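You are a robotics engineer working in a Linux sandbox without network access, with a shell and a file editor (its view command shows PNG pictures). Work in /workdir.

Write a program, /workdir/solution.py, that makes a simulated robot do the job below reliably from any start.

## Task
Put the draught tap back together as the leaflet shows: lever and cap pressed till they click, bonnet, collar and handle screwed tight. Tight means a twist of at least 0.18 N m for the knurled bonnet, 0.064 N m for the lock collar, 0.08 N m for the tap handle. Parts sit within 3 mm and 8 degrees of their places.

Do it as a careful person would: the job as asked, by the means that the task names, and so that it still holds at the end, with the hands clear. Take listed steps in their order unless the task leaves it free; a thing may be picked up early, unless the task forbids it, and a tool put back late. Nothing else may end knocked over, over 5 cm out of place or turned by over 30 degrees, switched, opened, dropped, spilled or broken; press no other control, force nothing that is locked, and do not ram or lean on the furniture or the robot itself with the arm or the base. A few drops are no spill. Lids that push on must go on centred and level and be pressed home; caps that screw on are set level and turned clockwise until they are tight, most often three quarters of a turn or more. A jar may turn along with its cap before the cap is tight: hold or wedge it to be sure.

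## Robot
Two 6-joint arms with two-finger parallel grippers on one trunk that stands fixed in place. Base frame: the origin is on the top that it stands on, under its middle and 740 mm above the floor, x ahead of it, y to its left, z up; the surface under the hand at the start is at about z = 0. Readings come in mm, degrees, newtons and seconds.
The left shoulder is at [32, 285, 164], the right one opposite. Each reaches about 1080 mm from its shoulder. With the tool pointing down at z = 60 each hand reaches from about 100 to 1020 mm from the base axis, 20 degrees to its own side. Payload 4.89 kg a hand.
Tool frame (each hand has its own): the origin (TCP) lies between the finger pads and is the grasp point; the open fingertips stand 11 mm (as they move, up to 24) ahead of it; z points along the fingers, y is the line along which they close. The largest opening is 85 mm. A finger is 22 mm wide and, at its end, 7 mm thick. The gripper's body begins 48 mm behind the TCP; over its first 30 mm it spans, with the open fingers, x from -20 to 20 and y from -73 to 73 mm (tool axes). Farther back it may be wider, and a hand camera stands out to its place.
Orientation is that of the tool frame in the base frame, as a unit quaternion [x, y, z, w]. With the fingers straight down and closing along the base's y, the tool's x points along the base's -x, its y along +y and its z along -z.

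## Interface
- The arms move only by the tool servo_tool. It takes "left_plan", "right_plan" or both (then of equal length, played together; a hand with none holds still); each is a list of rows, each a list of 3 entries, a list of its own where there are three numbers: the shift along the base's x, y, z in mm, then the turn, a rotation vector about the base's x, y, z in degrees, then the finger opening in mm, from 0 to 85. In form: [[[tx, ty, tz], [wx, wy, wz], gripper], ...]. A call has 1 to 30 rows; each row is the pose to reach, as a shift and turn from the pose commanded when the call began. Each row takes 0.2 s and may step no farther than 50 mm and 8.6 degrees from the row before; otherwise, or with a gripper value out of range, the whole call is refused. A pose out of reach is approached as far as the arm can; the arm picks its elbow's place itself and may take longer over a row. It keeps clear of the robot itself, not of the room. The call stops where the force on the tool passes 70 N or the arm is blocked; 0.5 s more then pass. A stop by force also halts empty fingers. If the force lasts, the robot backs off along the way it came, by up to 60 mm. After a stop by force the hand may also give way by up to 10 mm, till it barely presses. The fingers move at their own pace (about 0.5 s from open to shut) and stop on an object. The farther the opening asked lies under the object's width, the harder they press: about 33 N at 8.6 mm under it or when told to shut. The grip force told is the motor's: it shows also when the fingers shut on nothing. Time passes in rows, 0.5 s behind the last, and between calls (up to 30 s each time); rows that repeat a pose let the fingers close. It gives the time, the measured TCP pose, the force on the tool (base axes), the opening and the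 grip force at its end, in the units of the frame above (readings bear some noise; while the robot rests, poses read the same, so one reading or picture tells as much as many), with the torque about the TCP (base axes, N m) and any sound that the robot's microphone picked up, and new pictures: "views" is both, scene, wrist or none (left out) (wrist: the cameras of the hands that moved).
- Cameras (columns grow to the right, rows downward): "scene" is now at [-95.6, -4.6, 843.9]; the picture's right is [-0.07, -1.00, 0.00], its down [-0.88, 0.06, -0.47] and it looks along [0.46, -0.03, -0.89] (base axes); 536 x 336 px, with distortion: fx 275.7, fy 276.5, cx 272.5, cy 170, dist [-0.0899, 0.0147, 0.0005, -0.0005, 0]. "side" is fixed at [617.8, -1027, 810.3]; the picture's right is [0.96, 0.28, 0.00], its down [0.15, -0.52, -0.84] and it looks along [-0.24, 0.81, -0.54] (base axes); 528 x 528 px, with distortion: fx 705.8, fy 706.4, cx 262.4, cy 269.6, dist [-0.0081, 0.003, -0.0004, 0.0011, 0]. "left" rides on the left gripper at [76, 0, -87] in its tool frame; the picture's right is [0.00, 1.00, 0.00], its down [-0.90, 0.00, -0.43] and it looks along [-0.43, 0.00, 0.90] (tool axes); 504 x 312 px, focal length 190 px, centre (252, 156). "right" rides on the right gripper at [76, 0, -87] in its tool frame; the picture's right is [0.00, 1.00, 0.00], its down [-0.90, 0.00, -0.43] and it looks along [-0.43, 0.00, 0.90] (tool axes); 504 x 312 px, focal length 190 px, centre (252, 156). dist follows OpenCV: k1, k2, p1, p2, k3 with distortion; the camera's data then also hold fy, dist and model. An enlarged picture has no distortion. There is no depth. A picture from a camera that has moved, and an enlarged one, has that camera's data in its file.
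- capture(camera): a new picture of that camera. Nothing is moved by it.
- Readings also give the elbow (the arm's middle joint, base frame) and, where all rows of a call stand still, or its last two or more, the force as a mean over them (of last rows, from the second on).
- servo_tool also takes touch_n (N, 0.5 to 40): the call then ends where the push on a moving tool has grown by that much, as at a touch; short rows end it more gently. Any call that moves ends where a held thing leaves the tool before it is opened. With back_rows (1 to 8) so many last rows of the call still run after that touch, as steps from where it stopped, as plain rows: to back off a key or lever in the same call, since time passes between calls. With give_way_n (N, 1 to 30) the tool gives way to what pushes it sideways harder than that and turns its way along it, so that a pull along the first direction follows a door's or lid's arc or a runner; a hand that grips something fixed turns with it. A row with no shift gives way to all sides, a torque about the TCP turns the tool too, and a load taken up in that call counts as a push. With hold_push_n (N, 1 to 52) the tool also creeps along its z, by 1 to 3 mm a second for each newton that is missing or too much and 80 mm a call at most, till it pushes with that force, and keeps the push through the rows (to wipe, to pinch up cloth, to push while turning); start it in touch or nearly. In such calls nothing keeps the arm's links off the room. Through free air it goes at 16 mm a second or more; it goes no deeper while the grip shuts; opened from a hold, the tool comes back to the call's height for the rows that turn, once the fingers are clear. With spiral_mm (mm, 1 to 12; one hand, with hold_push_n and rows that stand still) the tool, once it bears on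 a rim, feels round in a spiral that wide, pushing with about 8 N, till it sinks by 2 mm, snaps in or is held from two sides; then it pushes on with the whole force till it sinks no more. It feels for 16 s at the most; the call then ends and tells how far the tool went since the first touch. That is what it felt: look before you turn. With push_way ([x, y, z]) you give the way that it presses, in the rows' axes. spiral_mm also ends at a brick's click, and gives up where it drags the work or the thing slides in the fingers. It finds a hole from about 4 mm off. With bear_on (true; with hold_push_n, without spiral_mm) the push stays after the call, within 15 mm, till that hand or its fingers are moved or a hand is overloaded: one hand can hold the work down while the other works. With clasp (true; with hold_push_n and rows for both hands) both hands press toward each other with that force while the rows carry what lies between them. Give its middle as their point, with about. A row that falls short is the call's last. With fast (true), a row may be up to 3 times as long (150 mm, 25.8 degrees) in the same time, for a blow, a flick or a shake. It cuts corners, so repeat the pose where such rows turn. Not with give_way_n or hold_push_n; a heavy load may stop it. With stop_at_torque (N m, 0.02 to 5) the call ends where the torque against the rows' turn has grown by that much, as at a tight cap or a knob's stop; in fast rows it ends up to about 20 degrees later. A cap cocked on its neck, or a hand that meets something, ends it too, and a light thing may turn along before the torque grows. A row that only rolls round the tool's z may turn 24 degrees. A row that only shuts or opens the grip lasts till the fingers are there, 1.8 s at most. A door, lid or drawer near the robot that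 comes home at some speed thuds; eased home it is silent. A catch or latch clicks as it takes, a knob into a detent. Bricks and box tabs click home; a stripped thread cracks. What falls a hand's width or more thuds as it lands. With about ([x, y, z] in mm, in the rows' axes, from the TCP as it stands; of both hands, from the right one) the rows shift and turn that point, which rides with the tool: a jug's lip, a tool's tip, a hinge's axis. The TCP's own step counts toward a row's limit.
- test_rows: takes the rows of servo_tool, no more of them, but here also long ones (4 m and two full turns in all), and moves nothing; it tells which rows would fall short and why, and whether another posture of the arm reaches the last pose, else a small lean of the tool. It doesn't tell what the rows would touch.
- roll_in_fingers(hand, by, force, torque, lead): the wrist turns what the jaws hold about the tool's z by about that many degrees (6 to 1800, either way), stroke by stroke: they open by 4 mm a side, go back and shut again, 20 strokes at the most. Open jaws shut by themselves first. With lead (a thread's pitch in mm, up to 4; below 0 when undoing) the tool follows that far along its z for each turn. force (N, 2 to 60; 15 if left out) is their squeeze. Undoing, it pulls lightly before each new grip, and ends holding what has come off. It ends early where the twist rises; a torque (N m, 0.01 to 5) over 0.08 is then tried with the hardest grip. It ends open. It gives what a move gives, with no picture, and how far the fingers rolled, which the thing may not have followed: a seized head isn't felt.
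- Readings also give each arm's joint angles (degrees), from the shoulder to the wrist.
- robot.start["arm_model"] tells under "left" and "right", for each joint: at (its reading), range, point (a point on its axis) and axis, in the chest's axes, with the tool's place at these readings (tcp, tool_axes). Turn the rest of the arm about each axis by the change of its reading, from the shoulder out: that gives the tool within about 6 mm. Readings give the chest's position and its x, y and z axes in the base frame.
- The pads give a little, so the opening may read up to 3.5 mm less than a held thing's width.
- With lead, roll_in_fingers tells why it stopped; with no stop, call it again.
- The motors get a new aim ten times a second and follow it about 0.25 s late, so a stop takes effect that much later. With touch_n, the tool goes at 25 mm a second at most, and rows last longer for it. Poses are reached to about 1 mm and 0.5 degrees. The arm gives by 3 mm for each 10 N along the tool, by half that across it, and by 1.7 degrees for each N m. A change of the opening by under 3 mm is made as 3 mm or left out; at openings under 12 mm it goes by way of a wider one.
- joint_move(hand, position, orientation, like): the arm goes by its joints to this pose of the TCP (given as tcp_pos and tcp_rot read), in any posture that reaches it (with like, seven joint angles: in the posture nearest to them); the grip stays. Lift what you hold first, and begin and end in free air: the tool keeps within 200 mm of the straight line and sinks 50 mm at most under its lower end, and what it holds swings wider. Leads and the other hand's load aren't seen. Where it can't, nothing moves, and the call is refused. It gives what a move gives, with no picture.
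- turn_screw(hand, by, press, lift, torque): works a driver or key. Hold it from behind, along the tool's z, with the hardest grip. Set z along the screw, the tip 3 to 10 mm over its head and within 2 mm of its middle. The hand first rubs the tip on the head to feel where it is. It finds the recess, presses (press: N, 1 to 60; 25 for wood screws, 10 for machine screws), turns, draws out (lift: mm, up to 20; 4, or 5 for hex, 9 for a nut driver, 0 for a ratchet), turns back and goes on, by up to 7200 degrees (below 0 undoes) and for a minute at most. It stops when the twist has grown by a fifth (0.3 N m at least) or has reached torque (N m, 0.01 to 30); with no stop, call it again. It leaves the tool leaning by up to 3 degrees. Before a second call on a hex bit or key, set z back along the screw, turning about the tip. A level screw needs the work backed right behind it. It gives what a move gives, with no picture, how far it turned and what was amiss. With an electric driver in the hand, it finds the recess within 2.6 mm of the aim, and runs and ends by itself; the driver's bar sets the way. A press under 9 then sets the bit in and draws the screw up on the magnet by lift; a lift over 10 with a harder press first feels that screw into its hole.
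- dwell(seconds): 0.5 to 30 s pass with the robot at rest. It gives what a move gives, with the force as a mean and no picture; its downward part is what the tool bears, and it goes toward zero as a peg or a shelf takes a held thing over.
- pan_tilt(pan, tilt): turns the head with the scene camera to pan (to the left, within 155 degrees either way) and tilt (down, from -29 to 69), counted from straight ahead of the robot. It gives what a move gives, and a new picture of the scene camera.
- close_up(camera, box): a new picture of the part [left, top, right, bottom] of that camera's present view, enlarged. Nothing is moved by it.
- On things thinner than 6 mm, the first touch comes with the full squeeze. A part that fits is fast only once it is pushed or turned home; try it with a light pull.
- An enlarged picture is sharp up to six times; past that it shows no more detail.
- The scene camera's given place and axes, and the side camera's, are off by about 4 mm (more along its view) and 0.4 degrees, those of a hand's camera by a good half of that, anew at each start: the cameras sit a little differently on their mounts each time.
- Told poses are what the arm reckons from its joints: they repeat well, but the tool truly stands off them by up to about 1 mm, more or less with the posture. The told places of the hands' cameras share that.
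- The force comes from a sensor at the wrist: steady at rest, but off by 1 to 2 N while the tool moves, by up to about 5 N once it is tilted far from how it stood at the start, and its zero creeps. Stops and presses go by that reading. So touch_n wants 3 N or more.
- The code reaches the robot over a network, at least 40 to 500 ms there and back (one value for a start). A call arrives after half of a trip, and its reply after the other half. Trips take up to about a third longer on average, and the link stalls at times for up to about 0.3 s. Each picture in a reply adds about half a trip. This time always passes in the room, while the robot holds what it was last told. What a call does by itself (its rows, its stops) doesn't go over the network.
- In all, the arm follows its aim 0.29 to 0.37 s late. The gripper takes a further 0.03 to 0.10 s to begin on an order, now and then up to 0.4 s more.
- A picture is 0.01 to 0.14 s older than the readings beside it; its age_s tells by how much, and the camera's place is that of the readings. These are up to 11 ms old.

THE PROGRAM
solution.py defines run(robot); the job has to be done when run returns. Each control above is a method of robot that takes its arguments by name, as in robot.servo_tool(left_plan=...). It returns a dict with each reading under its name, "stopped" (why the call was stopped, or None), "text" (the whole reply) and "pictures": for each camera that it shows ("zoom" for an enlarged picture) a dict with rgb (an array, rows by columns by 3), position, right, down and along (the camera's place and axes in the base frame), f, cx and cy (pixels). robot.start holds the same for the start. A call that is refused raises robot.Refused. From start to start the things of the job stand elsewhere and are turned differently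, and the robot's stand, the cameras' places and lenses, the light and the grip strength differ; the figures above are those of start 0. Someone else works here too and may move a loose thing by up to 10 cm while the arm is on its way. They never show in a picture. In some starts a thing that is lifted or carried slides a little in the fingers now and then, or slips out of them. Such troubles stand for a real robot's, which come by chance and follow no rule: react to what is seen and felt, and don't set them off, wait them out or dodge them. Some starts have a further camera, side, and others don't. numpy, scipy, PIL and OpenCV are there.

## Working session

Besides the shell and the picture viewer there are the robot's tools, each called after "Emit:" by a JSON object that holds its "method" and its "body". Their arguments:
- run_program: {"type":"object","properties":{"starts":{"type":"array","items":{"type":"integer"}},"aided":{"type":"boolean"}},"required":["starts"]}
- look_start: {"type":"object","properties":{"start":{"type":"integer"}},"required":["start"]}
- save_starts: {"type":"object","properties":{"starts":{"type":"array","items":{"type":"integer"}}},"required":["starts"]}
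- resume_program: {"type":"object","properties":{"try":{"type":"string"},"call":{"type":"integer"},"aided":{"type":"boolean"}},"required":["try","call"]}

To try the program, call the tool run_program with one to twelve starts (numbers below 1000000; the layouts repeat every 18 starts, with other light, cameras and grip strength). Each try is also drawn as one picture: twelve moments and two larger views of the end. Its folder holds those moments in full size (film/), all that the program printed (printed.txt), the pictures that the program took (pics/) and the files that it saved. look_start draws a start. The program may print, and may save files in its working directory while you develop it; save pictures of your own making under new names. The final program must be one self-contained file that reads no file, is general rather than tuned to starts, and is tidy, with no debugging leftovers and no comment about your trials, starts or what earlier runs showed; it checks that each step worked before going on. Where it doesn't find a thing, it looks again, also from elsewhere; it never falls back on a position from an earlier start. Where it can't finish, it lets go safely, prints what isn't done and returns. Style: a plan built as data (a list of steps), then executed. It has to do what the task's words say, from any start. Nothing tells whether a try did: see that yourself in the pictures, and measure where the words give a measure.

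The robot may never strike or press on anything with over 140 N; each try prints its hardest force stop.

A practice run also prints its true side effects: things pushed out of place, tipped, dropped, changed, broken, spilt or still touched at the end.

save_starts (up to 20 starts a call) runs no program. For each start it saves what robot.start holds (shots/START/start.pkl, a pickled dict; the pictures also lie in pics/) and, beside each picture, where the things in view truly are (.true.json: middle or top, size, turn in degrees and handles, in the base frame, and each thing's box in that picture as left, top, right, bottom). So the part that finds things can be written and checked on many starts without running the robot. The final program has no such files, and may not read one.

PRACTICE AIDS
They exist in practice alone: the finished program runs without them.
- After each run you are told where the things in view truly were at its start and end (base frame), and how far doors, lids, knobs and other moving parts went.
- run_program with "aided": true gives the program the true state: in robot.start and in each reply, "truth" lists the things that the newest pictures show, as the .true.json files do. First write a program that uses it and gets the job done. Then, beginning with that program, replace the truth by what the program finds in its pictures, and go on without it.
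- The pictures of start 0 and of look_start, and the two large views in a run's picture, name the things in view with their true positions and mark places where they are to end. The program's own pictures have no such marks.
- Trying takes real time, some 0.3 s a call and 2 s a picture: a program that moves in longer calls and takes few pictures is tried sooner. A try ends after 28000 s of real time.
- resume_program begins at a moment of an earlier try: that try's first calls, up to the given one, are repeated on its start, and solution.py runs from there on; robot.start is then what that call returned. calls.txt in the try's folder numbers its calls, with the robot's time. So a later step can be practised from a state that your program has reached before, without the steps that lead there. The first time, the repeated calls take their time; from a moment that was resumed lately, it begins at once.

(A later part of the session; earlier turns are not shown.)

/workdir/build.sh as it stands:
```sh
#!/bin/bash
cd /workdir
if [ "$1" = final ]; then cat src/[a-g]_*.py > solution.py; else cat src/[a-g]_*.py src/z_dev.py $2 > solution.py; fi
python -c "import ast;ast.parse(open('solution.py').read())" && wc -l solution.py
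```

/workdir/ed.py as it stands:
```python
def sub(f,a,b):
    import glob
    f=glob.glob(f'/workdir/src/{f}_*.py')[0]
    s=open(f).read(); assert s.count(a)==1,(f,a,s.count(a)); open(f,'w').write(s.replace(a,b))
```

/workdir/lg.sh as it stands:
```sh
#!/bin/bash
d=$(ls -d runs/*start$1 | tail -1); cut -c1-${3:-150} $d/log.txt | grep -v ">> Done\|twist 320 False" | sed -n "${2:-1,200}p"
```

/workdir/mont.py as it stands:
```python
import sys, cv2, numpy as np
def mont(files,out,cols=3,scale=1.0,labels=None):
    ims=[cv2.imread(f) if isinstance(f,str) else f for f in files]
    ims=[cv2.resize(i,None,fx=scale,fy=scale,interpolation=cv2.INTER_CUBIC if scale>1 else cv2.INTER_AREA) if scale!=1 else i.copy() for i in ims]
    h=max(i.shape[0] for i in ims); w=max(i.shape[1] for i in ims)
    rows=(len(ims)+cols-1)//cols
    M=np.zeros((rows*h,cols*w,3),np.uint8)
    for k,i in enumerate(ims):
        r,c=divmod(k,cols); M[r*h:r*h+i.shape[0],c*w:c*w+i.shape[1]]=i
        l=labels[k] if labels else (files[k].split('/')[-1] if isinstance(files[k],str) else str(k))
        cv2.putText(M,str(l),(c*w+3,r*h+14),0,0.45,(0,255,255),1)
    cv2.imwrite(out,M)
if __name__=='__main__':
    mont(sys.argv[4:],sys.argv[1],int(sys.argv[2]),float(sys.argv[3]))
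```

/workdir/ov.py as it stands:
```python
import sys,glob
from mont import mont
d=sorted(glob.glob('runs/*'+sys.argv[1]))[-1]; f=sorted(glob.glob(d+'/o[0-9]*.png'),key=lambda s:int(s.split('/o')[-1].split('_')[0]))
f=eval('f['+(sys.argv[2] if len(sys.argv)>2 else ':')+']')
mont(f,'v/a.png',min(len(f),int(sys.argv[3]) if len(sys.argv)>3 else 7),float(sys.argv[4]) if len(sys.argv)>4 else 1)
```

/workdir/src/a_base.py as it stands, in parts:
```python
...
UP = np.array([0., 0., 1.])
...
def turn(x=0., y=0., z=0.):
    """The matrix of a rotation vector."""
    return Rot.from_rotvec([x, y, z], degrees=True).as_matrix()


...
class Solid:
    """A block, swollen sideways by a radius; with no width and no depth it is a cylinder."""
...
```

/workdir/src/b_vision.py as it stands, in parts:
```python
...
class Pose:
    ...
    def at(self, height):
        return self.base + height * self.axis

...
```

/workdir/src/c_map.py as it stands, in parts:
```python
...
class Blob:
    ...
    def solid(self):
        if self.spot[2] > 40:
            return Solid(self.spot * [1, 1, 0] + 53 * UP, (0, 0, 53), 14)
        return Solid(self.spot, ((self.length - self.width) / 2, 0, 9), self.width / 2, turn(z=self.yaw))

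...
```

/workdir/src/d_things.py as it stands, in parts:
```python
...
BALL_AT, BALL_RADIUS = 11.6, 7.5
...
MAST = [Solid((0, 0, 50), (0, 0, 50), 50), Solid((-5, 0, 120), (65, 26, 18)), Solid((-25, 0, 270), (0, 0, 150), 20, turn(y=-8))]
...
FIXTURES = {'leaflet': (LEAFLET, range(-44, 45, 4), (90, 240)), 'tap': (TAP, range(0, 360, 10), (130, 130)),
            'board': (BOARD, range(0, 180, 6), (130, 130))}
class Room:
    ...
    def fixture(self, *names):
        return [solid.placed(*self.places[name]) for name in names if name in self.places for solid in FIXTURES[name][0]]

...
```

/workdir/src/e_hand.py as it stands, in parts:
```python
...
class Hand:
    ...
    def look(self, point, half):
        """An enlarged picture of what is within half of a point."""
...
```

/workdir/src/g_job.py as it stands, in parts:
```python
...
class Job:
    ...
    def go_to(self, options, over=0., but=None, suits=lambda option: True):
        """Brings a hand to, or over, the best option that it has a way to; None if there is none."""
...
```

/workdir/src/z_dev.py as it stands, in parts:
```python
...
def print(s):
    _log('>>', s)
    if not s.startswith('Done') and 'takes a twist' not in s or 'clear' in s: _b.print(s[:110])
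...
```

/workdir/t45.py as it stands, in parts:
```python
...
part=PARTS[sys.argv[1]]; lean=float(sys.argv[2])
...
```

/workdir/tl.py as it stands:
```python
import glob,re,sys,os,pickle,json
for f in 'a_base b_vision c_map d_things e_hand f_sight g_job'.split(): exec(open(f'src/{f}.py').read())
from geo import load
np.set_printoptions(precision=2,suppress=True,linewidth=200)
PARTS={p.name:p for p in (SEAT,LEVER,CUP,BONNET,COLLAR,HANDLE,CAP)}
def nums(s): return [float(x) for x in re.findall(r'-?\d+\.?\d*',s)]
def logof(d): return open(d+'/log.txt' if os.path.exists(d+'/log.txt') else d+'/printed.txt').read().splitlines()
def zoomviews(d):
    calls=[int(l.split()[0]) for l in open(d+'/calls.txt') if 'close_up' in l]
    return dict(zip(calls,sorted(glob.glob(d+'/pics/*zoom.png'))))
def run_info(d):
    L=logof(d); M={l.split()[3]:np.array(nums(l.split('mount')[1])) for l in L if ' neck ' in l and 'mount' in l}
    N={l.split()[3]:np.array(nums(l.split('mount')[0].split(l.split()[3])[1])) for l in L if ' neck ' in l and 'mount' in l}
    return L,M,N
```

View /workdir/v/a.png

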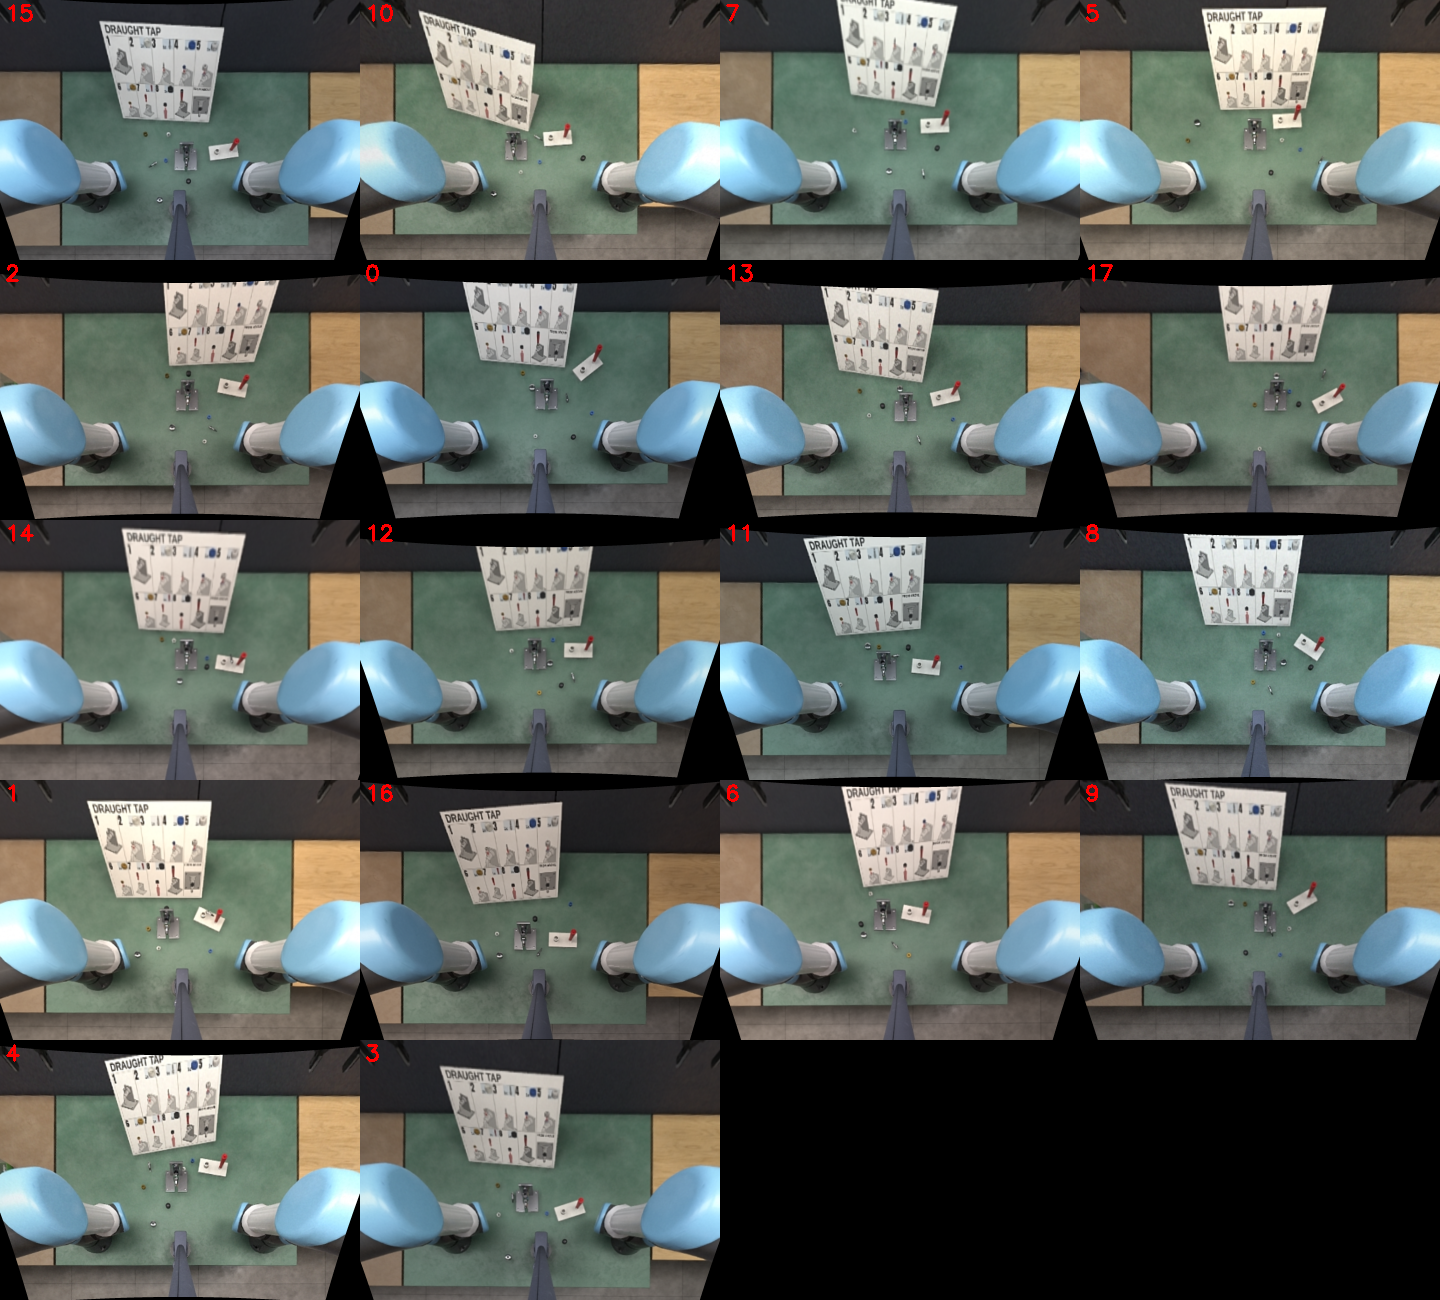

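```bash
cd /workdir && python - <<'EOF'
from ed import sub
sub('c', "np.median(self.rgb[table], axis=0)\n", "np.median(self.rgb[table], axis=0)\n        self.far = np.percentile(np.nonzero(table)[0], 99.5) + self.CORNER[0]\n")
sub('d', "self.places, self.blobs, self.stack, self.level = {}, [], [], 0.", "self.places, self.blobs, self.stack, self.level, self.far = {}, [], [], 0., 0.")
sub('d', '''        """Everything that could be in the way, except the small thing at one spot."""
        blobs = [blob.solid() for blob in self.blobs if but is None or not blob.at(but)]
        return MAST + self.fixture(*FIXTURES) + self.stack + blobs
''', '''        """Everything that could be in the way, except the small thing at one spot; behind the table there is a wall."""
        blobs = [blob.solid() for blob in self.blobs if but is None or not blob.at(but)]
        wall = [Solid((self.far + 490, 0, 0), (500, 2000, 2000))] if self.far else []
        return MAST + self.fixture(*FIXTURES) + self.stack + blobs + wall
''')
sub('d', '''        for name, (model, yaws, reach) in FIXTURES.items():
''', '''        self.far = max(self.far, chart.far)
        for name, (model, yaws, reach) in FIXTURES.items():
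''')
sub('g', "pitch = next((p for p in pitches if abs(p) < 56 and abs(held.axis[1]) < .7), 0)", "pitch = next((np.clip(p, -45, 52) for p in pitches if abs(p) < 62 and abs(held.axis[1]) < .7), 0)")
sub('g', "(0, 15, -15, 30, -30, 45, 52) + (-45, -52) * part.stands", "(0, 15, -15, 30, -30, 45, 52) + (-45,) * part.stands")
sub('g', "if span > 2 * BALL_RADIUS or np.hypot", "if part.stands or span > 2 * BALL_RADIUS or np.hypot")
sub('g', """        option = self.go_to(options)
        return option and option.hand.look(point, half)
""", """        with suppress(Mishap):
            option = self.go_to(options)
            return option and option.hand.look(point, half)
""")
sub('g', """        self.left_at, self.left_way = None, 0 * UP
        for _ in range(16):""", """        self.left_at, self.left_way, setbacks = None, 0 * UP, []
        for _ in range(16):""")
sub('g', """            except Lost:
                raise
            except Mishap as mishap:
                if isinstance(mishap, Slip):
                    self.left_at, self.left_way = self.hand.pos * [1, 1, 0], 0 * UP
                    brought = brought or np.hypot(*(self.left_at - self.hand.neck)[:2]) < 60
                print(f'{part.name}: {mishap}; trying again')
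""", """            except Slip:
                self.left_at, self.left_way = self.hand.pos * [1, 1, 0], 0 * UP
                brought = brought or np.hypot(*(self.left_at - self.hand.neck)[:2]) < 60
                print(f'{part.name}: it slipped out of the fingers; looking for it')
            except Mishap as mishap:
                setbacks.append(str(mishap))
                if isinstance(mishap, Lost) or setbacks.count(str(mishap)) > 3:
                    raise
                print(f'{part.name}: {mishap}; trying again')
""")
EOF
python t45.py "bearing cup" 90 & python t45.py "lock collar" 90; wait
./lg.sh 56 1,400 200 | grep -v "twist\|tighten" | sed -n '/dropped ball seat/,+16p'; echo; ./lg.sh 87 1,400 200 | grep -v "twist\|tighten" | sed -n '/dropped lock collar/,/dropped handle/p' | cut -c1-130
```

```text
['lock collar', '90'] 14 100 11.011123895645142
['bearing cup', '90'] 15 100 11.47313404083252
[72 t126] dropped ball seat -55 [220. -40. 129.] (array([ 227., -134.,    5.]), 0, 20.0)
[75 t130] pick_out ball seat [220.15 -39.88  -0.6 ] 28 None
[78 t134] scan [220.15 -39.88   9.  ] 7
[81 t138] pick_out ball seat [ 405.17 -255.89    9.4 ] 62 None
[84 t143] scan [435.17 -29.89   0.  ] 7
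[87 t148] pick_out ball seat [204.67  42.73  -0.6 ] 28 None
[90 t152] scan [204.67  42.73   9.  ] 7
[93 t156] pick_out ball seat [348.67 -29.89   7.4 ] 62 None
[100 t164] survey {'leaflet': (array([ 535.17, -153.89]), np.float64(3.0)), 'tap': (array([325.17, -29.89]), np.float64(0.0)), 'board': (array([ 405.17, -255.89]), np.float64(79.0))} 7
[103 t170] scan [170. 290.   0.] 7
[108 t179] scan [ 170. -290.    0.] 7
[111 t183] scan [120.   0.   0.] 7
[117 t195] scan [ 20. 150.   0.] 8
[124 t209] scan [  20. -150.    0.] 8
[130 t219] scan [400. 280.   0.] 8
[135 t226] scan [ 400. -280.    0.] 8
[138 t230] scan [280.   0.   0.] 8

[465 t771] dropped lock collar -55 [310. 160. 117.] (array([249.,  98.,   5.]), 180, 155.0)
[468 t776] pick_out lock collar [310.   160.06   0.3 ] 28 None
[471 t780] scan [310.   160.06   9.  ] 4
[474 t783] pick_out lock collar [248.65  97.96   0.3 ] 28 mid [248.69  97.58   6.18] slant 0.4 yaw 0 score 0.76
[477 t786] pin_down mid [248.61  97.66   4.68] slant 0.0 yaw 2 score 0.65
[481 t793] took left yaw -195 lean 0 [ 0.14  0.   26.12] F [ 0.6  0.6 -0.7] Tz 0.00 w 19.5 gf 34.1
[486 t805] in_fingers shift [-0.    0.    0.61] lean 0.0 score 0.60
[486 t805]    true-est [ 0.34 -0.43 -0.93] tilt 179
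[487 t808]   push 4 False h 19.37  F [0.9 1.1 0.1] Tz 0.00 w 19.5 gf 33.8
[488 t811]   push 3.5 True h 15.07  F [ 0.5  1.3 -0.2] Tz 0.00 w 19.5 gf 33.7
[488 t811] set on 15.07 (rest 16.8) off [0.4  0.17] F [ 0.5  1.3 -0.2] Tz 0.00 w 19.5 gf 33.7
[492 t824] >> lock collar: the lock collar's thread did not take, so it may be upside down; trying again
[497 t834] put down [299.9 159.4  56. ]
[500 t836] pick_out lock collar [299.96 159.4    0.3 ] 28 mid [299.99 158.53   6.26] slant 1.0 yaw 6 score 0.76
[503 t840] pin_down mid [299.3  158.31   4.21] slant 180.0 yaw -21 score 0.66
[508 t849] >> lock collar: the fingers closed to 0 mm, not on the lock collar; looking again
[511 t852] pick_out lock collar [299.99 158.53   0.3 ] 28 mid [321.47 164.91   5.98] slant 0.9 yaw 170 score 0.76
[515 t862] pin_down mid [321.74 165.56   4.22] slant 180.0 yaw -176 score 0.59
[519 t869] took left yaw 30 lean -135 [-1.43  0.   22.03] F [ 1.4  0.4 -0.7] Tz -0.04 w 19.2 gf 33.6
[524 t880] put down [369.2 221.9  55. ]
[527 t885] pick_out lock collar [379.74 240.13   0.3 ] 28 mid [382.75 236.99   8.68] slant 90.7 yaw -121 score 0.59
[530 t890] pin_down mid [382.94 237.53   9.7 ] slant 90.0 yaw 59 score 0.63
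[534 t898] took left yaw 59 lean -45 [ 3.5   0.   25.68] F [ 1.5  0.8 -0.7] Tz -0.12 w 20.1 gf 33.6
[539 t909] put down [379.9 264.1  55.3]
[542 t913] pick_out lock collar [379.99 279.83   0.3 ] 28 mid [380.05 277.97   5.68] slant 1.0 yaw -37 score 0.77
[545 t916] pin_down mid [380.11 278.04   5.22] slant 0.0 yaw -46 score 0.73
[549 t923] took left yaw 135 lean 0 [ 0.24  0.   25.48] F [ 1.   0.7 -1. ] Tz -0.02 w 19.5 gf 33.7
[551 t924]    ! servo_tool heard: thud | stopped in row 5 (left hand): the held thing left the tool; the commanded pose is now the
[551 t924] >> lock collar: it slipped out of the fingers; trying again
[554 t927] pick_out lock collar [378.9 248.4   0.3] 28 None
[557 t930] pick_out lock collar [299.99 158.53   0.3 ] 28 None
[560 t934] scan [299.99 158.53   6.26] 4
[563 t938] pick_out lock collar [387.97 289.73   0.3 ] 28 mid [387.3  287.99   8.64] slant 89.9 yaw -119 score 0.59
[566 t944] pin_down mid [386.88 287.32   9.72] slant 90.0 yaw -119 score 0.69
[570 t951] took left yaw 61 lean 45 [-3.69  0.   25.86] F [ 0.5  0.6 -1. ] Tz 0.05 w 19.2 gf 33.9
[575 t962] put down [347.8 213.3  54.8]
[578 t966] pick_out lock collar [339.98 199.68   0.3 ] 28 mid [339.56 198.99   5.4 ] slant 1.2 yaw -79 score 0.77
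[581 t969] pin_down mid [339.59 199.01   5.31] slant 0.0 yaw -67 score 0.71
[585 t976] took left yaw 120 lean 0 [ 0.12 -0.   26.09] F [ 0.6  0.6 -0.9] Tz -0.01 w 19.2 gf 33.9
[588 t979] in_fingers shift [-0.   -0.    2.33] lean 0.0 score 0.62
[588 t979]    true-est [-0.65  0.1   0.88] tilt 180
[589 t983]   push 4 False h 19.08  F [ 0.7  1.1 -0.1] Tz 0.01 w 19.2 gf 34.1
[590 t988]   push 3.5 True h 8.58  F [0.6 0.7 0.4] Tz 0.01 w 19.2 gf 34.7
[590 t988] set on 8.58 (rest 16.8) off [-0.01 -0.17] F [0.6 0.7 0.4] Tz 0.01 w 19.2 gf 34.7
[594 t1002] >> lock collar: the lock collar's thread did not take, so it may be upside down; trying again
[599 t1012] put down [299.9 160.1  58.6]
[602 t1014] pick_out lock collar [299.97 160.05   0.3 ] 28 mid [299.5  159.21   6.25] slant 1.0 yaw 4 score 0.75
[605 t1017] pin_down mid [298.61 158.78   4.21] slant 180.0 yaw 3 score 0.67
[609 t1024]    ! servo_tool stopped in row 3 (left hand): the held thing left the tool; the commanded pose is now the measured one
[609 t1024] >> lock collar: it slipped out of the fingers; trying again
[612 t1028] pick_out lock collar [285.1 155.    0.3] 28 None
[615 t1031] scan [285.1 155.    0. ] 4
[618 t1034] pick_out lock collar [319.49 168.98   0.3 ] 28 mid [319.78 168.93   6.18] slant 2.6 yaw -3 score 0.74
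[621 t1037] pin_down mid [319.85 169.     4.96] slant 0.0 yaw 9 score 0.67
[625 t1044] took left yaw -180 lean 0 [-0.6   0.   25.94] F [ 0.8  1.3 -1. ] Tz 0.00 w 20.1 gf 33.3
[630 t1055] in_fingers shift [-0.    0.    0.84] lean 0.0 score 0.61
[630 t1055]    true-est [ 0.02  0.03 -0.69] tilt 180
[631 t1059]   push 4 False h 19.91  F [ 0.3  1.  -0.2] Tz 0.02 w 19.5 gf 33.9
[632 t1064]   push 3.5 False h 7.41  F [0.6 1.1 1.9] Tz 0.02 w 19.5 gf 33.5
[632 t1064] set on 7.41 (rest 16.8) off [ 0.07 -0.09] F [0.6 1.1 1.9] Tz 0.02 w 19.5 gf 33.5
[636 t1077] >> lock collar: the lock collar's thread did not take, so it may be upside down; trying again
[641 t1088] put down [301.  159.7  54.1]
[644 t1090] pick_out lock collar [300.45 159.7    0.3 ] 28 mid [300.43 159.01   6.47] slant 0.8 yaw -0 score 0.75
[647 t1094] pin_down mid [299.7  158.67   4.21] slant 180.0 yaw -34 score 0.65
[652 t1102] >> lock collar: the fingers closed to 0 mm, not on the lock collar; looking again
[655 t1105] pick_out lock collar [300.43 159.01   0.3 ] 28 mid [310.83 161.31   6.3 ] slant 0.1 yaw -83 score 0.74
[658 t1110] pin_down mid [310.76 161.82   4.22] slant 180.0 yaw -132 score 0.71
[662 t1117] took left yaw -135 lean 135 [ 2.62 -0.   22.53] F [ 0.9  0.4 -0.9] Tz -0.06 w 19.2 gf 34.0
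[664 t1121]    ! servo_tool stopped in row 14 (left hand): the held thing left the tool; the commanded pose is now the measured on
[664 t1121] >> lock collar: it slipped out of the fingers; trying again
[667 t1125] pick_out lock collar [320.6 187.5   0.3] 28 None
[670 t1128] scan [320.6 187.5   0. ] 4
[673 t1132] pick_out lock collar [422.08 140.64   0.3 ] 28 mid [422.72 140.49   6.05] slant 0.1 yaw 56 score 0.76
[677 t1139] pin_down mid [422.45 140.59   4.21] slant 0.0 yaw 160 score 0.60
[681 t1146]    ! servo_tool stopped in row 5 (left hand): the held thing left the tool; the commanded pose is now the measured one
[681 t1146] >> lock collar: it slipped out of the fingers; trying again
[684 t1151] pick_out lock collar [422.8 140.5   0.3] 28 mid [420.94 132.61   5.75] slant 0.2 yaw 179 score 0.75
[687 t1156] pin_down mid [420.81 133.1    4.3 ] slant 0.0 yaw -162 score 0.59
[691 t1163] took left yaw 15 lean 0 [-0.  0. 26.] F [ 0.1  0.7 -0.6] Tz -0.01 w 19.2 gf 34.4
[694 t1168] in_fingers shift [-0.  -0.   0.9] lean 0.0 score 0.62
[694 t1168]    true-est [-0.36 -0.24 -1.5 ] tilt 0
[695 t1171]   push 4 False h 19.60  F [0.2 0.6 0.2] Tz 0.02 w 19.2 gf 33.9
[696 t1174]   push 3.5 True h 15.20  F [-0.3  1.7  1.7] Tz 0.01 w 19.2 gf 33.6
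[696 t1174] set on 15.20 (rest 16.8) off [0.14 0.27] F [-0.3  1.7  1.7] Tz 0.01 w 19.2 gf 33.6
[734 t1250] on_tap -0.48 true (array([225., -30., 134.]), 0, 120.0) score 0.62 off [-0.39 -0.03] slant 0.1
[740 t1262] pick_out handle [ 302.78 -257.35   10.3 ] 28 mid [ 290.32 -250.13   58.01] slant 0.6 yaw 49 score 0.58
[743 t1265] pin_down mid [ 290.72 -249.91   57.95] slant 0.0 yaw -15 score 0.42
[747 t1274] took right yaw -120 lean 0 [-1.01  0.   78.85] F [ 0.2  0.9 -0.1] Tz -0.01 w 22.9 gf 33.5
[753 t1284] dropped handle 55 [ 400. -320.  117.] (array([ 398., -290.,   11.]), 88, -1.0)
```

```bash
cd /workdir && ./lg.sh 56 1,400 200 | grep -v "twist\|tighten" | sed -n '/dropped ball seat/,/on_tap/p' | tail -22; python ov.py 044_start56 "5:17" 6 1
```

```text
[138 t230] scan [280.   0.   0.] 8
[143 t239] scan [260. 460.   0.] 8
[148 t247] scan [ 260. -460.    0.] 8
[153 t254] scan [580. 440.   0.] 8
[158 t261] scan [ 580. -440.    0.] 8
[165 t266] survey {'leaflet': (array([ 535.17, -153.89]), np.float64(3.0)), 'tap': (array([325.17, -29.89]), np.float64(0.0)), 'board': (array([ 405.17, -255.89]), np.float64(79.0))} 8
[169 t276] pick_out ball seat [ -72.76 -125.47   -0.6 ] 28 None
[172 t280] pick_out ball seat [ 214.6  -149.57   -0.6 ] 28 mid [ 226.67 -133.87    7.95] slant 0.3 yaw 111 score 0.66
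[175 t285] pin_down mid [ 226.87 -133.95    4.51] slant 0.0 yaw 165 score 0.55
[178 t290] >> ball seat: the fingers met something on their way down to the ball seat; looking again
[181 t294] pick_out ball seat [ 226.67 -133.87   -0.6 ] 28 mid [ 226.83 -133.74    7.73] slant 0.1 yaw -68 score 0.66
[185 t304] pin_down mid [ 226.84 -133.93    3.95] slant 0.0 yaw -28 score 0.59
[188 t309] >> ball seat: the fingers met something on their way down to the ball seat; looking again
[191 t312] pick_out ball seat [ 226.83 -133.74   -0.6 ] 28 mid [ 227.24 -133.95    7.65] slant 0.2 yaw -66 score 0.66
[194 t316] pin_down mid [ 227.19 -134.06    4.51] slant 0.0 yaw -1 score 0.58
[198 t323] took right yaw 195 lean 0 [ 3.94  0.   28.2 ] F [-0.1 -0.1 -0.4] Tz -0.02 w 17.3 gf 34.5
[201 t326] in_fingers shift [ 0.   -0.   -0.81] lean 0.0 score 0.47
[201 t326]    true-est [-0.27  0.27  0.93] tilt 0
[202 t330]   push 4 False h -1.86  F [-0.3  0.3  0.1] Tz 0.02 w 17.3 gf 34.6
[203 t332]   push 3.5 True h -3.06  F [0.1 0.2 0.6] Tz 0.02 w 17.3 gf 34.9
[203 t332] set on -3.06 (rest -4.0) off [0.08 0.41] F [0.1 0.2 0.6] Tz 0.02 w 17.3 gf 34.9
[208 t337] on_tap seat -20 (array([325., -29., 104.]), 0, 18.0)
```

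View /workdir/v/a.png

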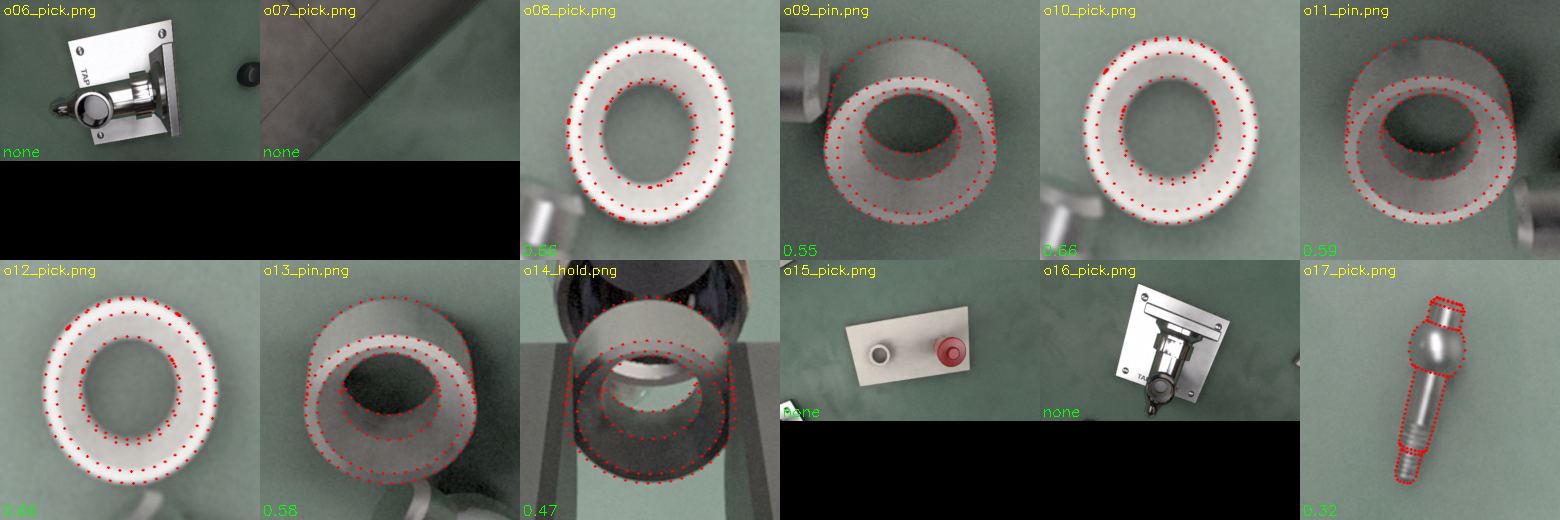

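```bash
cd /workdir && python - <<'EOF'
from ed import sub
sub('g', "            ways.append((yaw, pitch, point + (5 * np.sign(pitch) + aside) * turn(z=yaw)[:, 0], 5 * abs(aside)))", "            ways.append((yaw, pitch, point + (6 * np.sign(pitch) - pitch / 13 + aside) * turn(z=yaw)[:, 0], 5 * abs(aside)))")
EOF
./build.sh dev x_drop.py
```

```text
1482 solution.py
```

Emit:
{"method": "run_program", "body": {"starts": [61,64,55,57,60,62,65,68], "aided": true}}

```text
start 61: the program ran to its end; ended at 1312 s after 763 calls; force stops 0; side effects: none; picture: runs/045_start61/film.png
truly, at the start (base frame, mm): ball seat middle [390.0, 223.0, 5.0], turned 80.0 degrees; bearing cup middle [435.0, -30.0, 5.0], turned 120.0 degrees; ball lever middle [175.0, -119.0, 6.0], turned -102.0 degrees; knurled bonnet middle [188.0, 50.0, 9.0], turned 158.0 degrees; lock collar middle [482.0, -15.0, 5.0], turned 84.0 degrees; tap handle middle [416.0, -209.0, 58.0], turned -87.0 degrees; handle cap middle [304.0, -186.0, 10.0], turned 33.0 degrees; tap leaflet middle [637.0, 20.0, 133.0], turned -98.0 degrees; drying board middle [415.0, -174.0, 14.0], turned -87.0 degrees
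truly, at the end (base frame, mm): ball seat middle [325.0, 20.0, 104.0], turned 155.0 degrees; bearing cup middle [325.0, 21.0, 119.0], turned 46.0 degrees; ball lever middle [325.0, 20.0, 122.0], turned 108.0 degrees; knurled bonnet middle [325.0, 20.0, 118.0], turned 117.0 degrees; lock collar middle [325.0, 20.0, 134.0], turned -21.0 degrees; tap handle middle [325.0, 20.0, 186.0], turned -47.0 degrees; handle cap middle [325.0, 20.0, 236.0], turned 27.0 degrees
dropped ball seat 180
dropped bearing cup 180
dropped bonnet 90
dropped lock collar 180
lock collar: the lock collar's thread did not take, so it may be upside down; trying again
dropped handle 88
dropped cap 179
Done: move the hands clear.

start 64: the program ran to its end; ended at 980 s after 581 calls; force stops 0; side effects: none; picture: runs/045_start64/film.png
truly, at the start (base frame, mm): ball seat middle [185.0, 97.0, 5.0], turned 29.0 degrees; bearing cup middle [236.0, 2.0, 5.0], turned 174.0 degrees; ball lever middle [357.0, 8.0, 6.0], turned -51.0 degrees; knurled bonnet middle [76.0, 230.0, 9.0], turned 130.0 degrees; lock collar middle [216.0, 315.0, 5.0], turned 55.0 degrees; tap handle middle [357.0, -122.0, 58.0], turned -85.0 degrees; handle cap middle [255.0, -214.0, 10.0], turned -61.0 degrees; tap leaflet middle [541.0, 234.0, 133.0], turned -106.0 degrees; drying board middle [354.0, -87.0, 14.0], turned -85.0 degrees
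truly, at the end (base frame, mm): ball seat middle [275.0, 120.0, 103.0], turned -157.0 degrees; bearing cup middle [275.0, 120.0, 119.0], turned 159.0 degrees; ball lever middle [275.0, 120.0, 122.0], turned 175.0 degrees; knurled bonnet middle [275.0, 120.0, 118.0], turned -15.0 degrees; lock collar middle [275.0, 120.0, 134.0], turned -42.0 degrees; tap handle middle [275.0, 120.0, 186.0], turned 47.0 degrees; handle cap middle [275.0, 120.0, 236.0], turned -143.0 degrees; tap leaflet middle [541.0, 234.0, 133.0], turned -106.0 degrees
dropped ball seat 90
dropped bearing cup 0
dropped bonnet 90
dropped lock collar 0
dropped handle 88
dropped cap 180
Done: move the hands clear.

start 55: the program ran to its end; ended at 1193 s after 699 calls; force stops 0; side effects: none; picture: runs/045_start55/film.png
truly, at the start (base frame, mm): ball seat middle [196.0, 116.0, 5.0], turned 62.0 degrees; bearing cup middle [184.0, -139.0, 5.0], turned 170.0 degrees; ball lever middle [361.0, -133.0, 16.0], turned 177.0 degrees; knurled bonnet middle [163.0, 219.0, 9.0], turned -81.0 degrees; lock collar middle [292.0, 168.0, 5.0], turned -37.0 degrees; tap handle middle [324.0, -164.0, 58.0], turned -115.0 degrees; handle cap middle [388.0, 78.0, 10.0], turned 176.0 degrees; tap leaflet middle [542.0, 116.0, 133.0], turned -90.0 degrees; drying board middle [339.0, -132.0, 14.0], turned -115.0 degrees
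truly, at the end (base frame, mm): ball seat middle [275.0, 70.0, 104.0], turned 43.0 degrees; bearing cup middle [275.0, 70.0, 119.0], turned -9.0 degrees; ball lever middle [275.0, 70.0, 122.0], turned 88.0 degrees; knurled bonnet middle [275.0, 70.0, 118.0], turned 31.0 degrees; lock collar middle [275.0, 70.0, 134.0], turned 81.0 degrees; tap handle middle [275.0, 70.0, 186.0], turned -1.0 degrees; handle cap middle [275.0, 70.0, 236.0], turned 82.0 degrees; tap leaflet middle [542.0, 116.0, 133.0], turned -90.0 degrees
dropped ball seat 0
ball lever: it slipped out of the fingers; looking for it
dropped bearing cup 180
bearing cup: it slipped out of the fingers; looking for it
bearing cup: it slipped out of the fingers; looking for it
dropped bonnet 180
dropped lock collar 180
lock collar: the lock collar's thread did not take, so it may be upside down; trying again
dropped handle 88
dropped cap 180
Done: move the hands clear.

start 57: the program ran to its end; ended at 22 s after 14 calls; force stops 0; side effects: none; picture: runs/045_start57/film.png
truly, at the start (base frame, mm): ball seat middle [179.0, 209.0, 5.0], turned 141.0 degrees; bearing cup middle [188.0, -27.0, 5.0], turned -35.0 degrees; ball lever middle [264.0, 142.0, 6.0], turned -87.0 degrees; knurled bonnet middle [-30.0, 160.0, 9.0], turned 137.0 degrees; lock collar middle [324.0, 216.0, 5.0], turned -63.0 degrees; tap handle middle [214.0, -172.0, 58.0], turned -72.0 degrees; handle cap middle [49.0, -115.0, 10.0], turned -50.0 degrees; tap leaflet middle [524.0, 142.0, 133.0], turned -94.0 degrees
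truly, at the end (base frame, mm): ball seat middle [179.0, 209.0, 5.0], turned 141.0 degrees; bearing cup middle [188.0, -27.0, 5.0], turned -35.0 degrees; ball lever middle [264.0, 142.0, 6.0], turned -87.0 degrees; knurled bonnet middle [-30.0, 160.0, 9.0], turned 137.0 degrees; lock collar middle [324.0, 216.0, 5.0], turned -63.0 degrees; tap handle middle [214.0, -172.0, 58.0], turned -72.0 degrees; handle cap middle [49.0, -115.0, 10.0], turned -50.0 degrees; tap leaflet middle [524.0, 142.0, 133.0], turned -94.0 degrees
Stopped: the left hand's camera does not show the tap's neck. Not done: measure the neck with the left hand; m

start 60: the program ran to its end; ended at 1120 s after 640 calls; force stops 0; side effects: none; picture: runs/045_start60/film.png
truly, at the start (base frame, mm): ball seat middle [475.0, 141.0, 5.0], turned -137.0 degrees; bearing cup middle [432.0, 97.0, 5.0], turned 75.0 degrees; ball lever middle [222.0, 24.0, 6.0], turned -26.0 degrees; knurled bonnet middle [270.0, 174.0, 9.0], turned -126.0 degrees; lock collar middle [170.0, -47.0, 5.0], turned -147.0 degrees; tap handle middle [365.0, -119.0, 58.0], turned -101.0 degrees; handle cap middle [324.0, 188.0, 10.0], turned 174.0 degrees; tap leaflet middle [630.0, -22.0, 133.0], turned -83.0 degrees; drying board middle [371.0, -85.0, 14.0], turned -101.0 degrees
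truly, at the end (base frame, mm): ball seat middle [325.0, 70.0, 104.0], turned 144.0 degrees; bearing cup middle [325.0, 70.0, 119.0], turned -2.0 degrees; ball lever middle [325.0, 70.0, 122.0], turned 105.0 degrees; knurled bonnet middle [325.0, 70.0, 118.0], turned 21.0 degrees; lock collar middle [325.0, 70.0, 134.0], turned -72.0 degrees; tap handle middle [325.0, 70.0, 186.0], turned -84.0 degrees; handle cap middle [325.0, 70.0, 236.0], turned 155.0 degrees
dropped ball seat 180
dropped bearing cup 180
dropped bonnet 90
dropped lock collar 180
lock collar: the lock collar's thread did not take, so it may be upside down; trying again
dropped handle 88
dropped cap 0
Done: move the hands clear.

start 62: the program ran to its end; ended at 1105 s after 562 calls; force stops 0; side effects: none; picture: runs/045_start62/film.png
truly, at the start (base frame, mm): ball seat middle [470.0, -95.0, 5.0], turned 111.0 degrees; bearing cup middle [480.0, -21.0, 5.0], turned 117.0 degrees; ball lever middle [197.0, -58.0, 6.0], turned -90.0 degrees; knurled bonnet middle [332.0, -120.0, 9.0], turned 11.0 degrees; lock collar middle [235.0, 28.0, 5.0], turned 13.0 degrees; tap handle middle [392.0, -276.0, 58.0], turned -123.0 degrees; handle cap middle [312.0, -256.0, 10.0], turned -100.0 degrees; tap leaflet middle [613.0, 58.0, 133.0], turned -90.0 degrees; drying board middle [411.0, -247.0, 14.0], turned -123.0 degrees
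truly, at the end (base frame, mm): ball seat middle [325.0, -30.0, 104.0], turned -180.0 degrees; bearing cup middle [325.0, -30.0, 119.0], turned -129.0 degrees; ball lever middle [325.0, -30.0, 122.0], turned -36.0 degrees; knurled bonnet middle [325.0, -30.0, 118.0], turned -61.0 degrees; lock collar middle [325.0, -30.0, 134.0], turned -87.0 degrees; tap handle middle [325.0, -30.0, 186.0], turned -40.0 degrees; handle cap middle [325.0, -30.0, 236.0], turned -132.0 degrees; drying board middle [411.0, -247.0, 14.0], turned -123.0 degrees
dropped ball seat 180
dropped bearing cup 180
dropped bonnet 180
bonnet: it slipped out of the fingers; looking for it
dropped lock collar 0
dropped handle 88
handle: the handle is no longer as it was seen; looking again
dropped cap 0
Done: move the hands clear.

start 65: the program ran to its end; ended at 424 s after 311 calls; force stops 0; side effects: none; picture: runs/045_start65/film.png
truly, at the start (base frame, mm): ball seat middle [223.0, 290.0, 5.0], turned 17.0 degrees; bearing cup middle [311.0, -306.0, 5.0], turned 108.0 degrees; ball lever middle [366.0, 22.0, 6.0], turned 29.0 degrees; knurled bonnet middle [411.0, 155.0, 9.0], turned 113.0 degrees; lock collar middle [411.0, 100.0, 5.0], turned 171.0 degrees; tap handle middle [307.0, -167.0, 58.0], turned -96.0 degrees; handle cap middle [407.0, -45.0, 10.0], turned 101.0 degrees; tap leaflet middle [581.0, 112.0, 133.0], turned -85.0 degrees; drying board middle [310.0, -132.0, 14.0], turned -96.0 degrees
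truly, at the end (base frame, mm): ball seat middle [275.0, 70.0, 104.0], turned -48.0 degrees; bearing cup middle [311.0, -306.0, 5.0], turned 108.0 degrees; ball lever middle [366.0, 22.0, 6.0], turned 29.0 degrees; knurled bonnet middle [411.0, 155.0, 9.0], turned 113.0 degrees; lock collar middle [411.0, 100.0, 5.0], turned 171.0 degrees; tap handle middle [307.0, -167.0, 58.0], turned -96.0 degrees; handle cap middle [407.0, -45.0, 10.0], turned 101.0 degrees; tap leaflet middle [581.0, 112.0, 133.0], turned -85.0 degrees
dropped ball seat 0
Stopped: the ball lever cannot be found within reach. Not done: press in the ball lever; put on the bearing cu

start 68: the program ran to its end; ended at 813 s after 511 calls; force stops 0; side effects: none; picture: runs/045_start68/film.png
truly, at the start (base frame, mm): ball seat middle [439.0, 30.0, 5.0], turned 138.0 degrees; bearing cup middle [354.0, -133.0, 5.0], turned 26.0 degrees; ball lever middle [344.0, -251.0, 16.0], turned -58.0 degrees; knurled bonnet middle [237.0, 1.0, 9.0], turned -139.0 degrees; lock collar middle [445.0, 90.0, 5.0], turned -139.0 degrees; tap handle middle [317.0, -282.0, 58.0], turned -100.0 degrees; handle cap middle [309.0, -133.0, 10.0], turned -163.0 degrees; tap leaflet middle [585.0, -9.0, 133.0], turned -92.0 degrees; drying board middle [323.0, -247.0, 14.0], turned -100.0 degrees
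truly, at the end (base frame, mm): ball seat middle [325.0, -30.0, 104.0], turned 111.0 degrees; bearing cup middle [325.0, -30.0, 119.0], turned 110.0 degrees; ball lever middle [325.0, -30.0, 122.0], turned 148.0 degrees; knurled bonnet middle [325.0, -30.0, 118.0], turned 8.0 degrees; lock collar middle [326.0, -30.0, 131.0], turned -165.0 degrees; tap handle middle [317.0, -282.0, 58.0], turned -100.0 degrees; handle cap middle [309.0, -133.0, 10.0], turned -163.0 degrees; drying board middle [323.0, -247.0, 14.0], turned -100.0 degrees
dropped ball seat 0
ball lever: the ball lever is no longer as it was seen; looking again
dropped bearing cup 180
dropped bonnet 180
dropped lock collar 180
lock collar: it slipped out of the fingers; looking for it
Stopped: the lock collar cannot be found within reach. Not done: screw on the lock collar; screw on the handle
```

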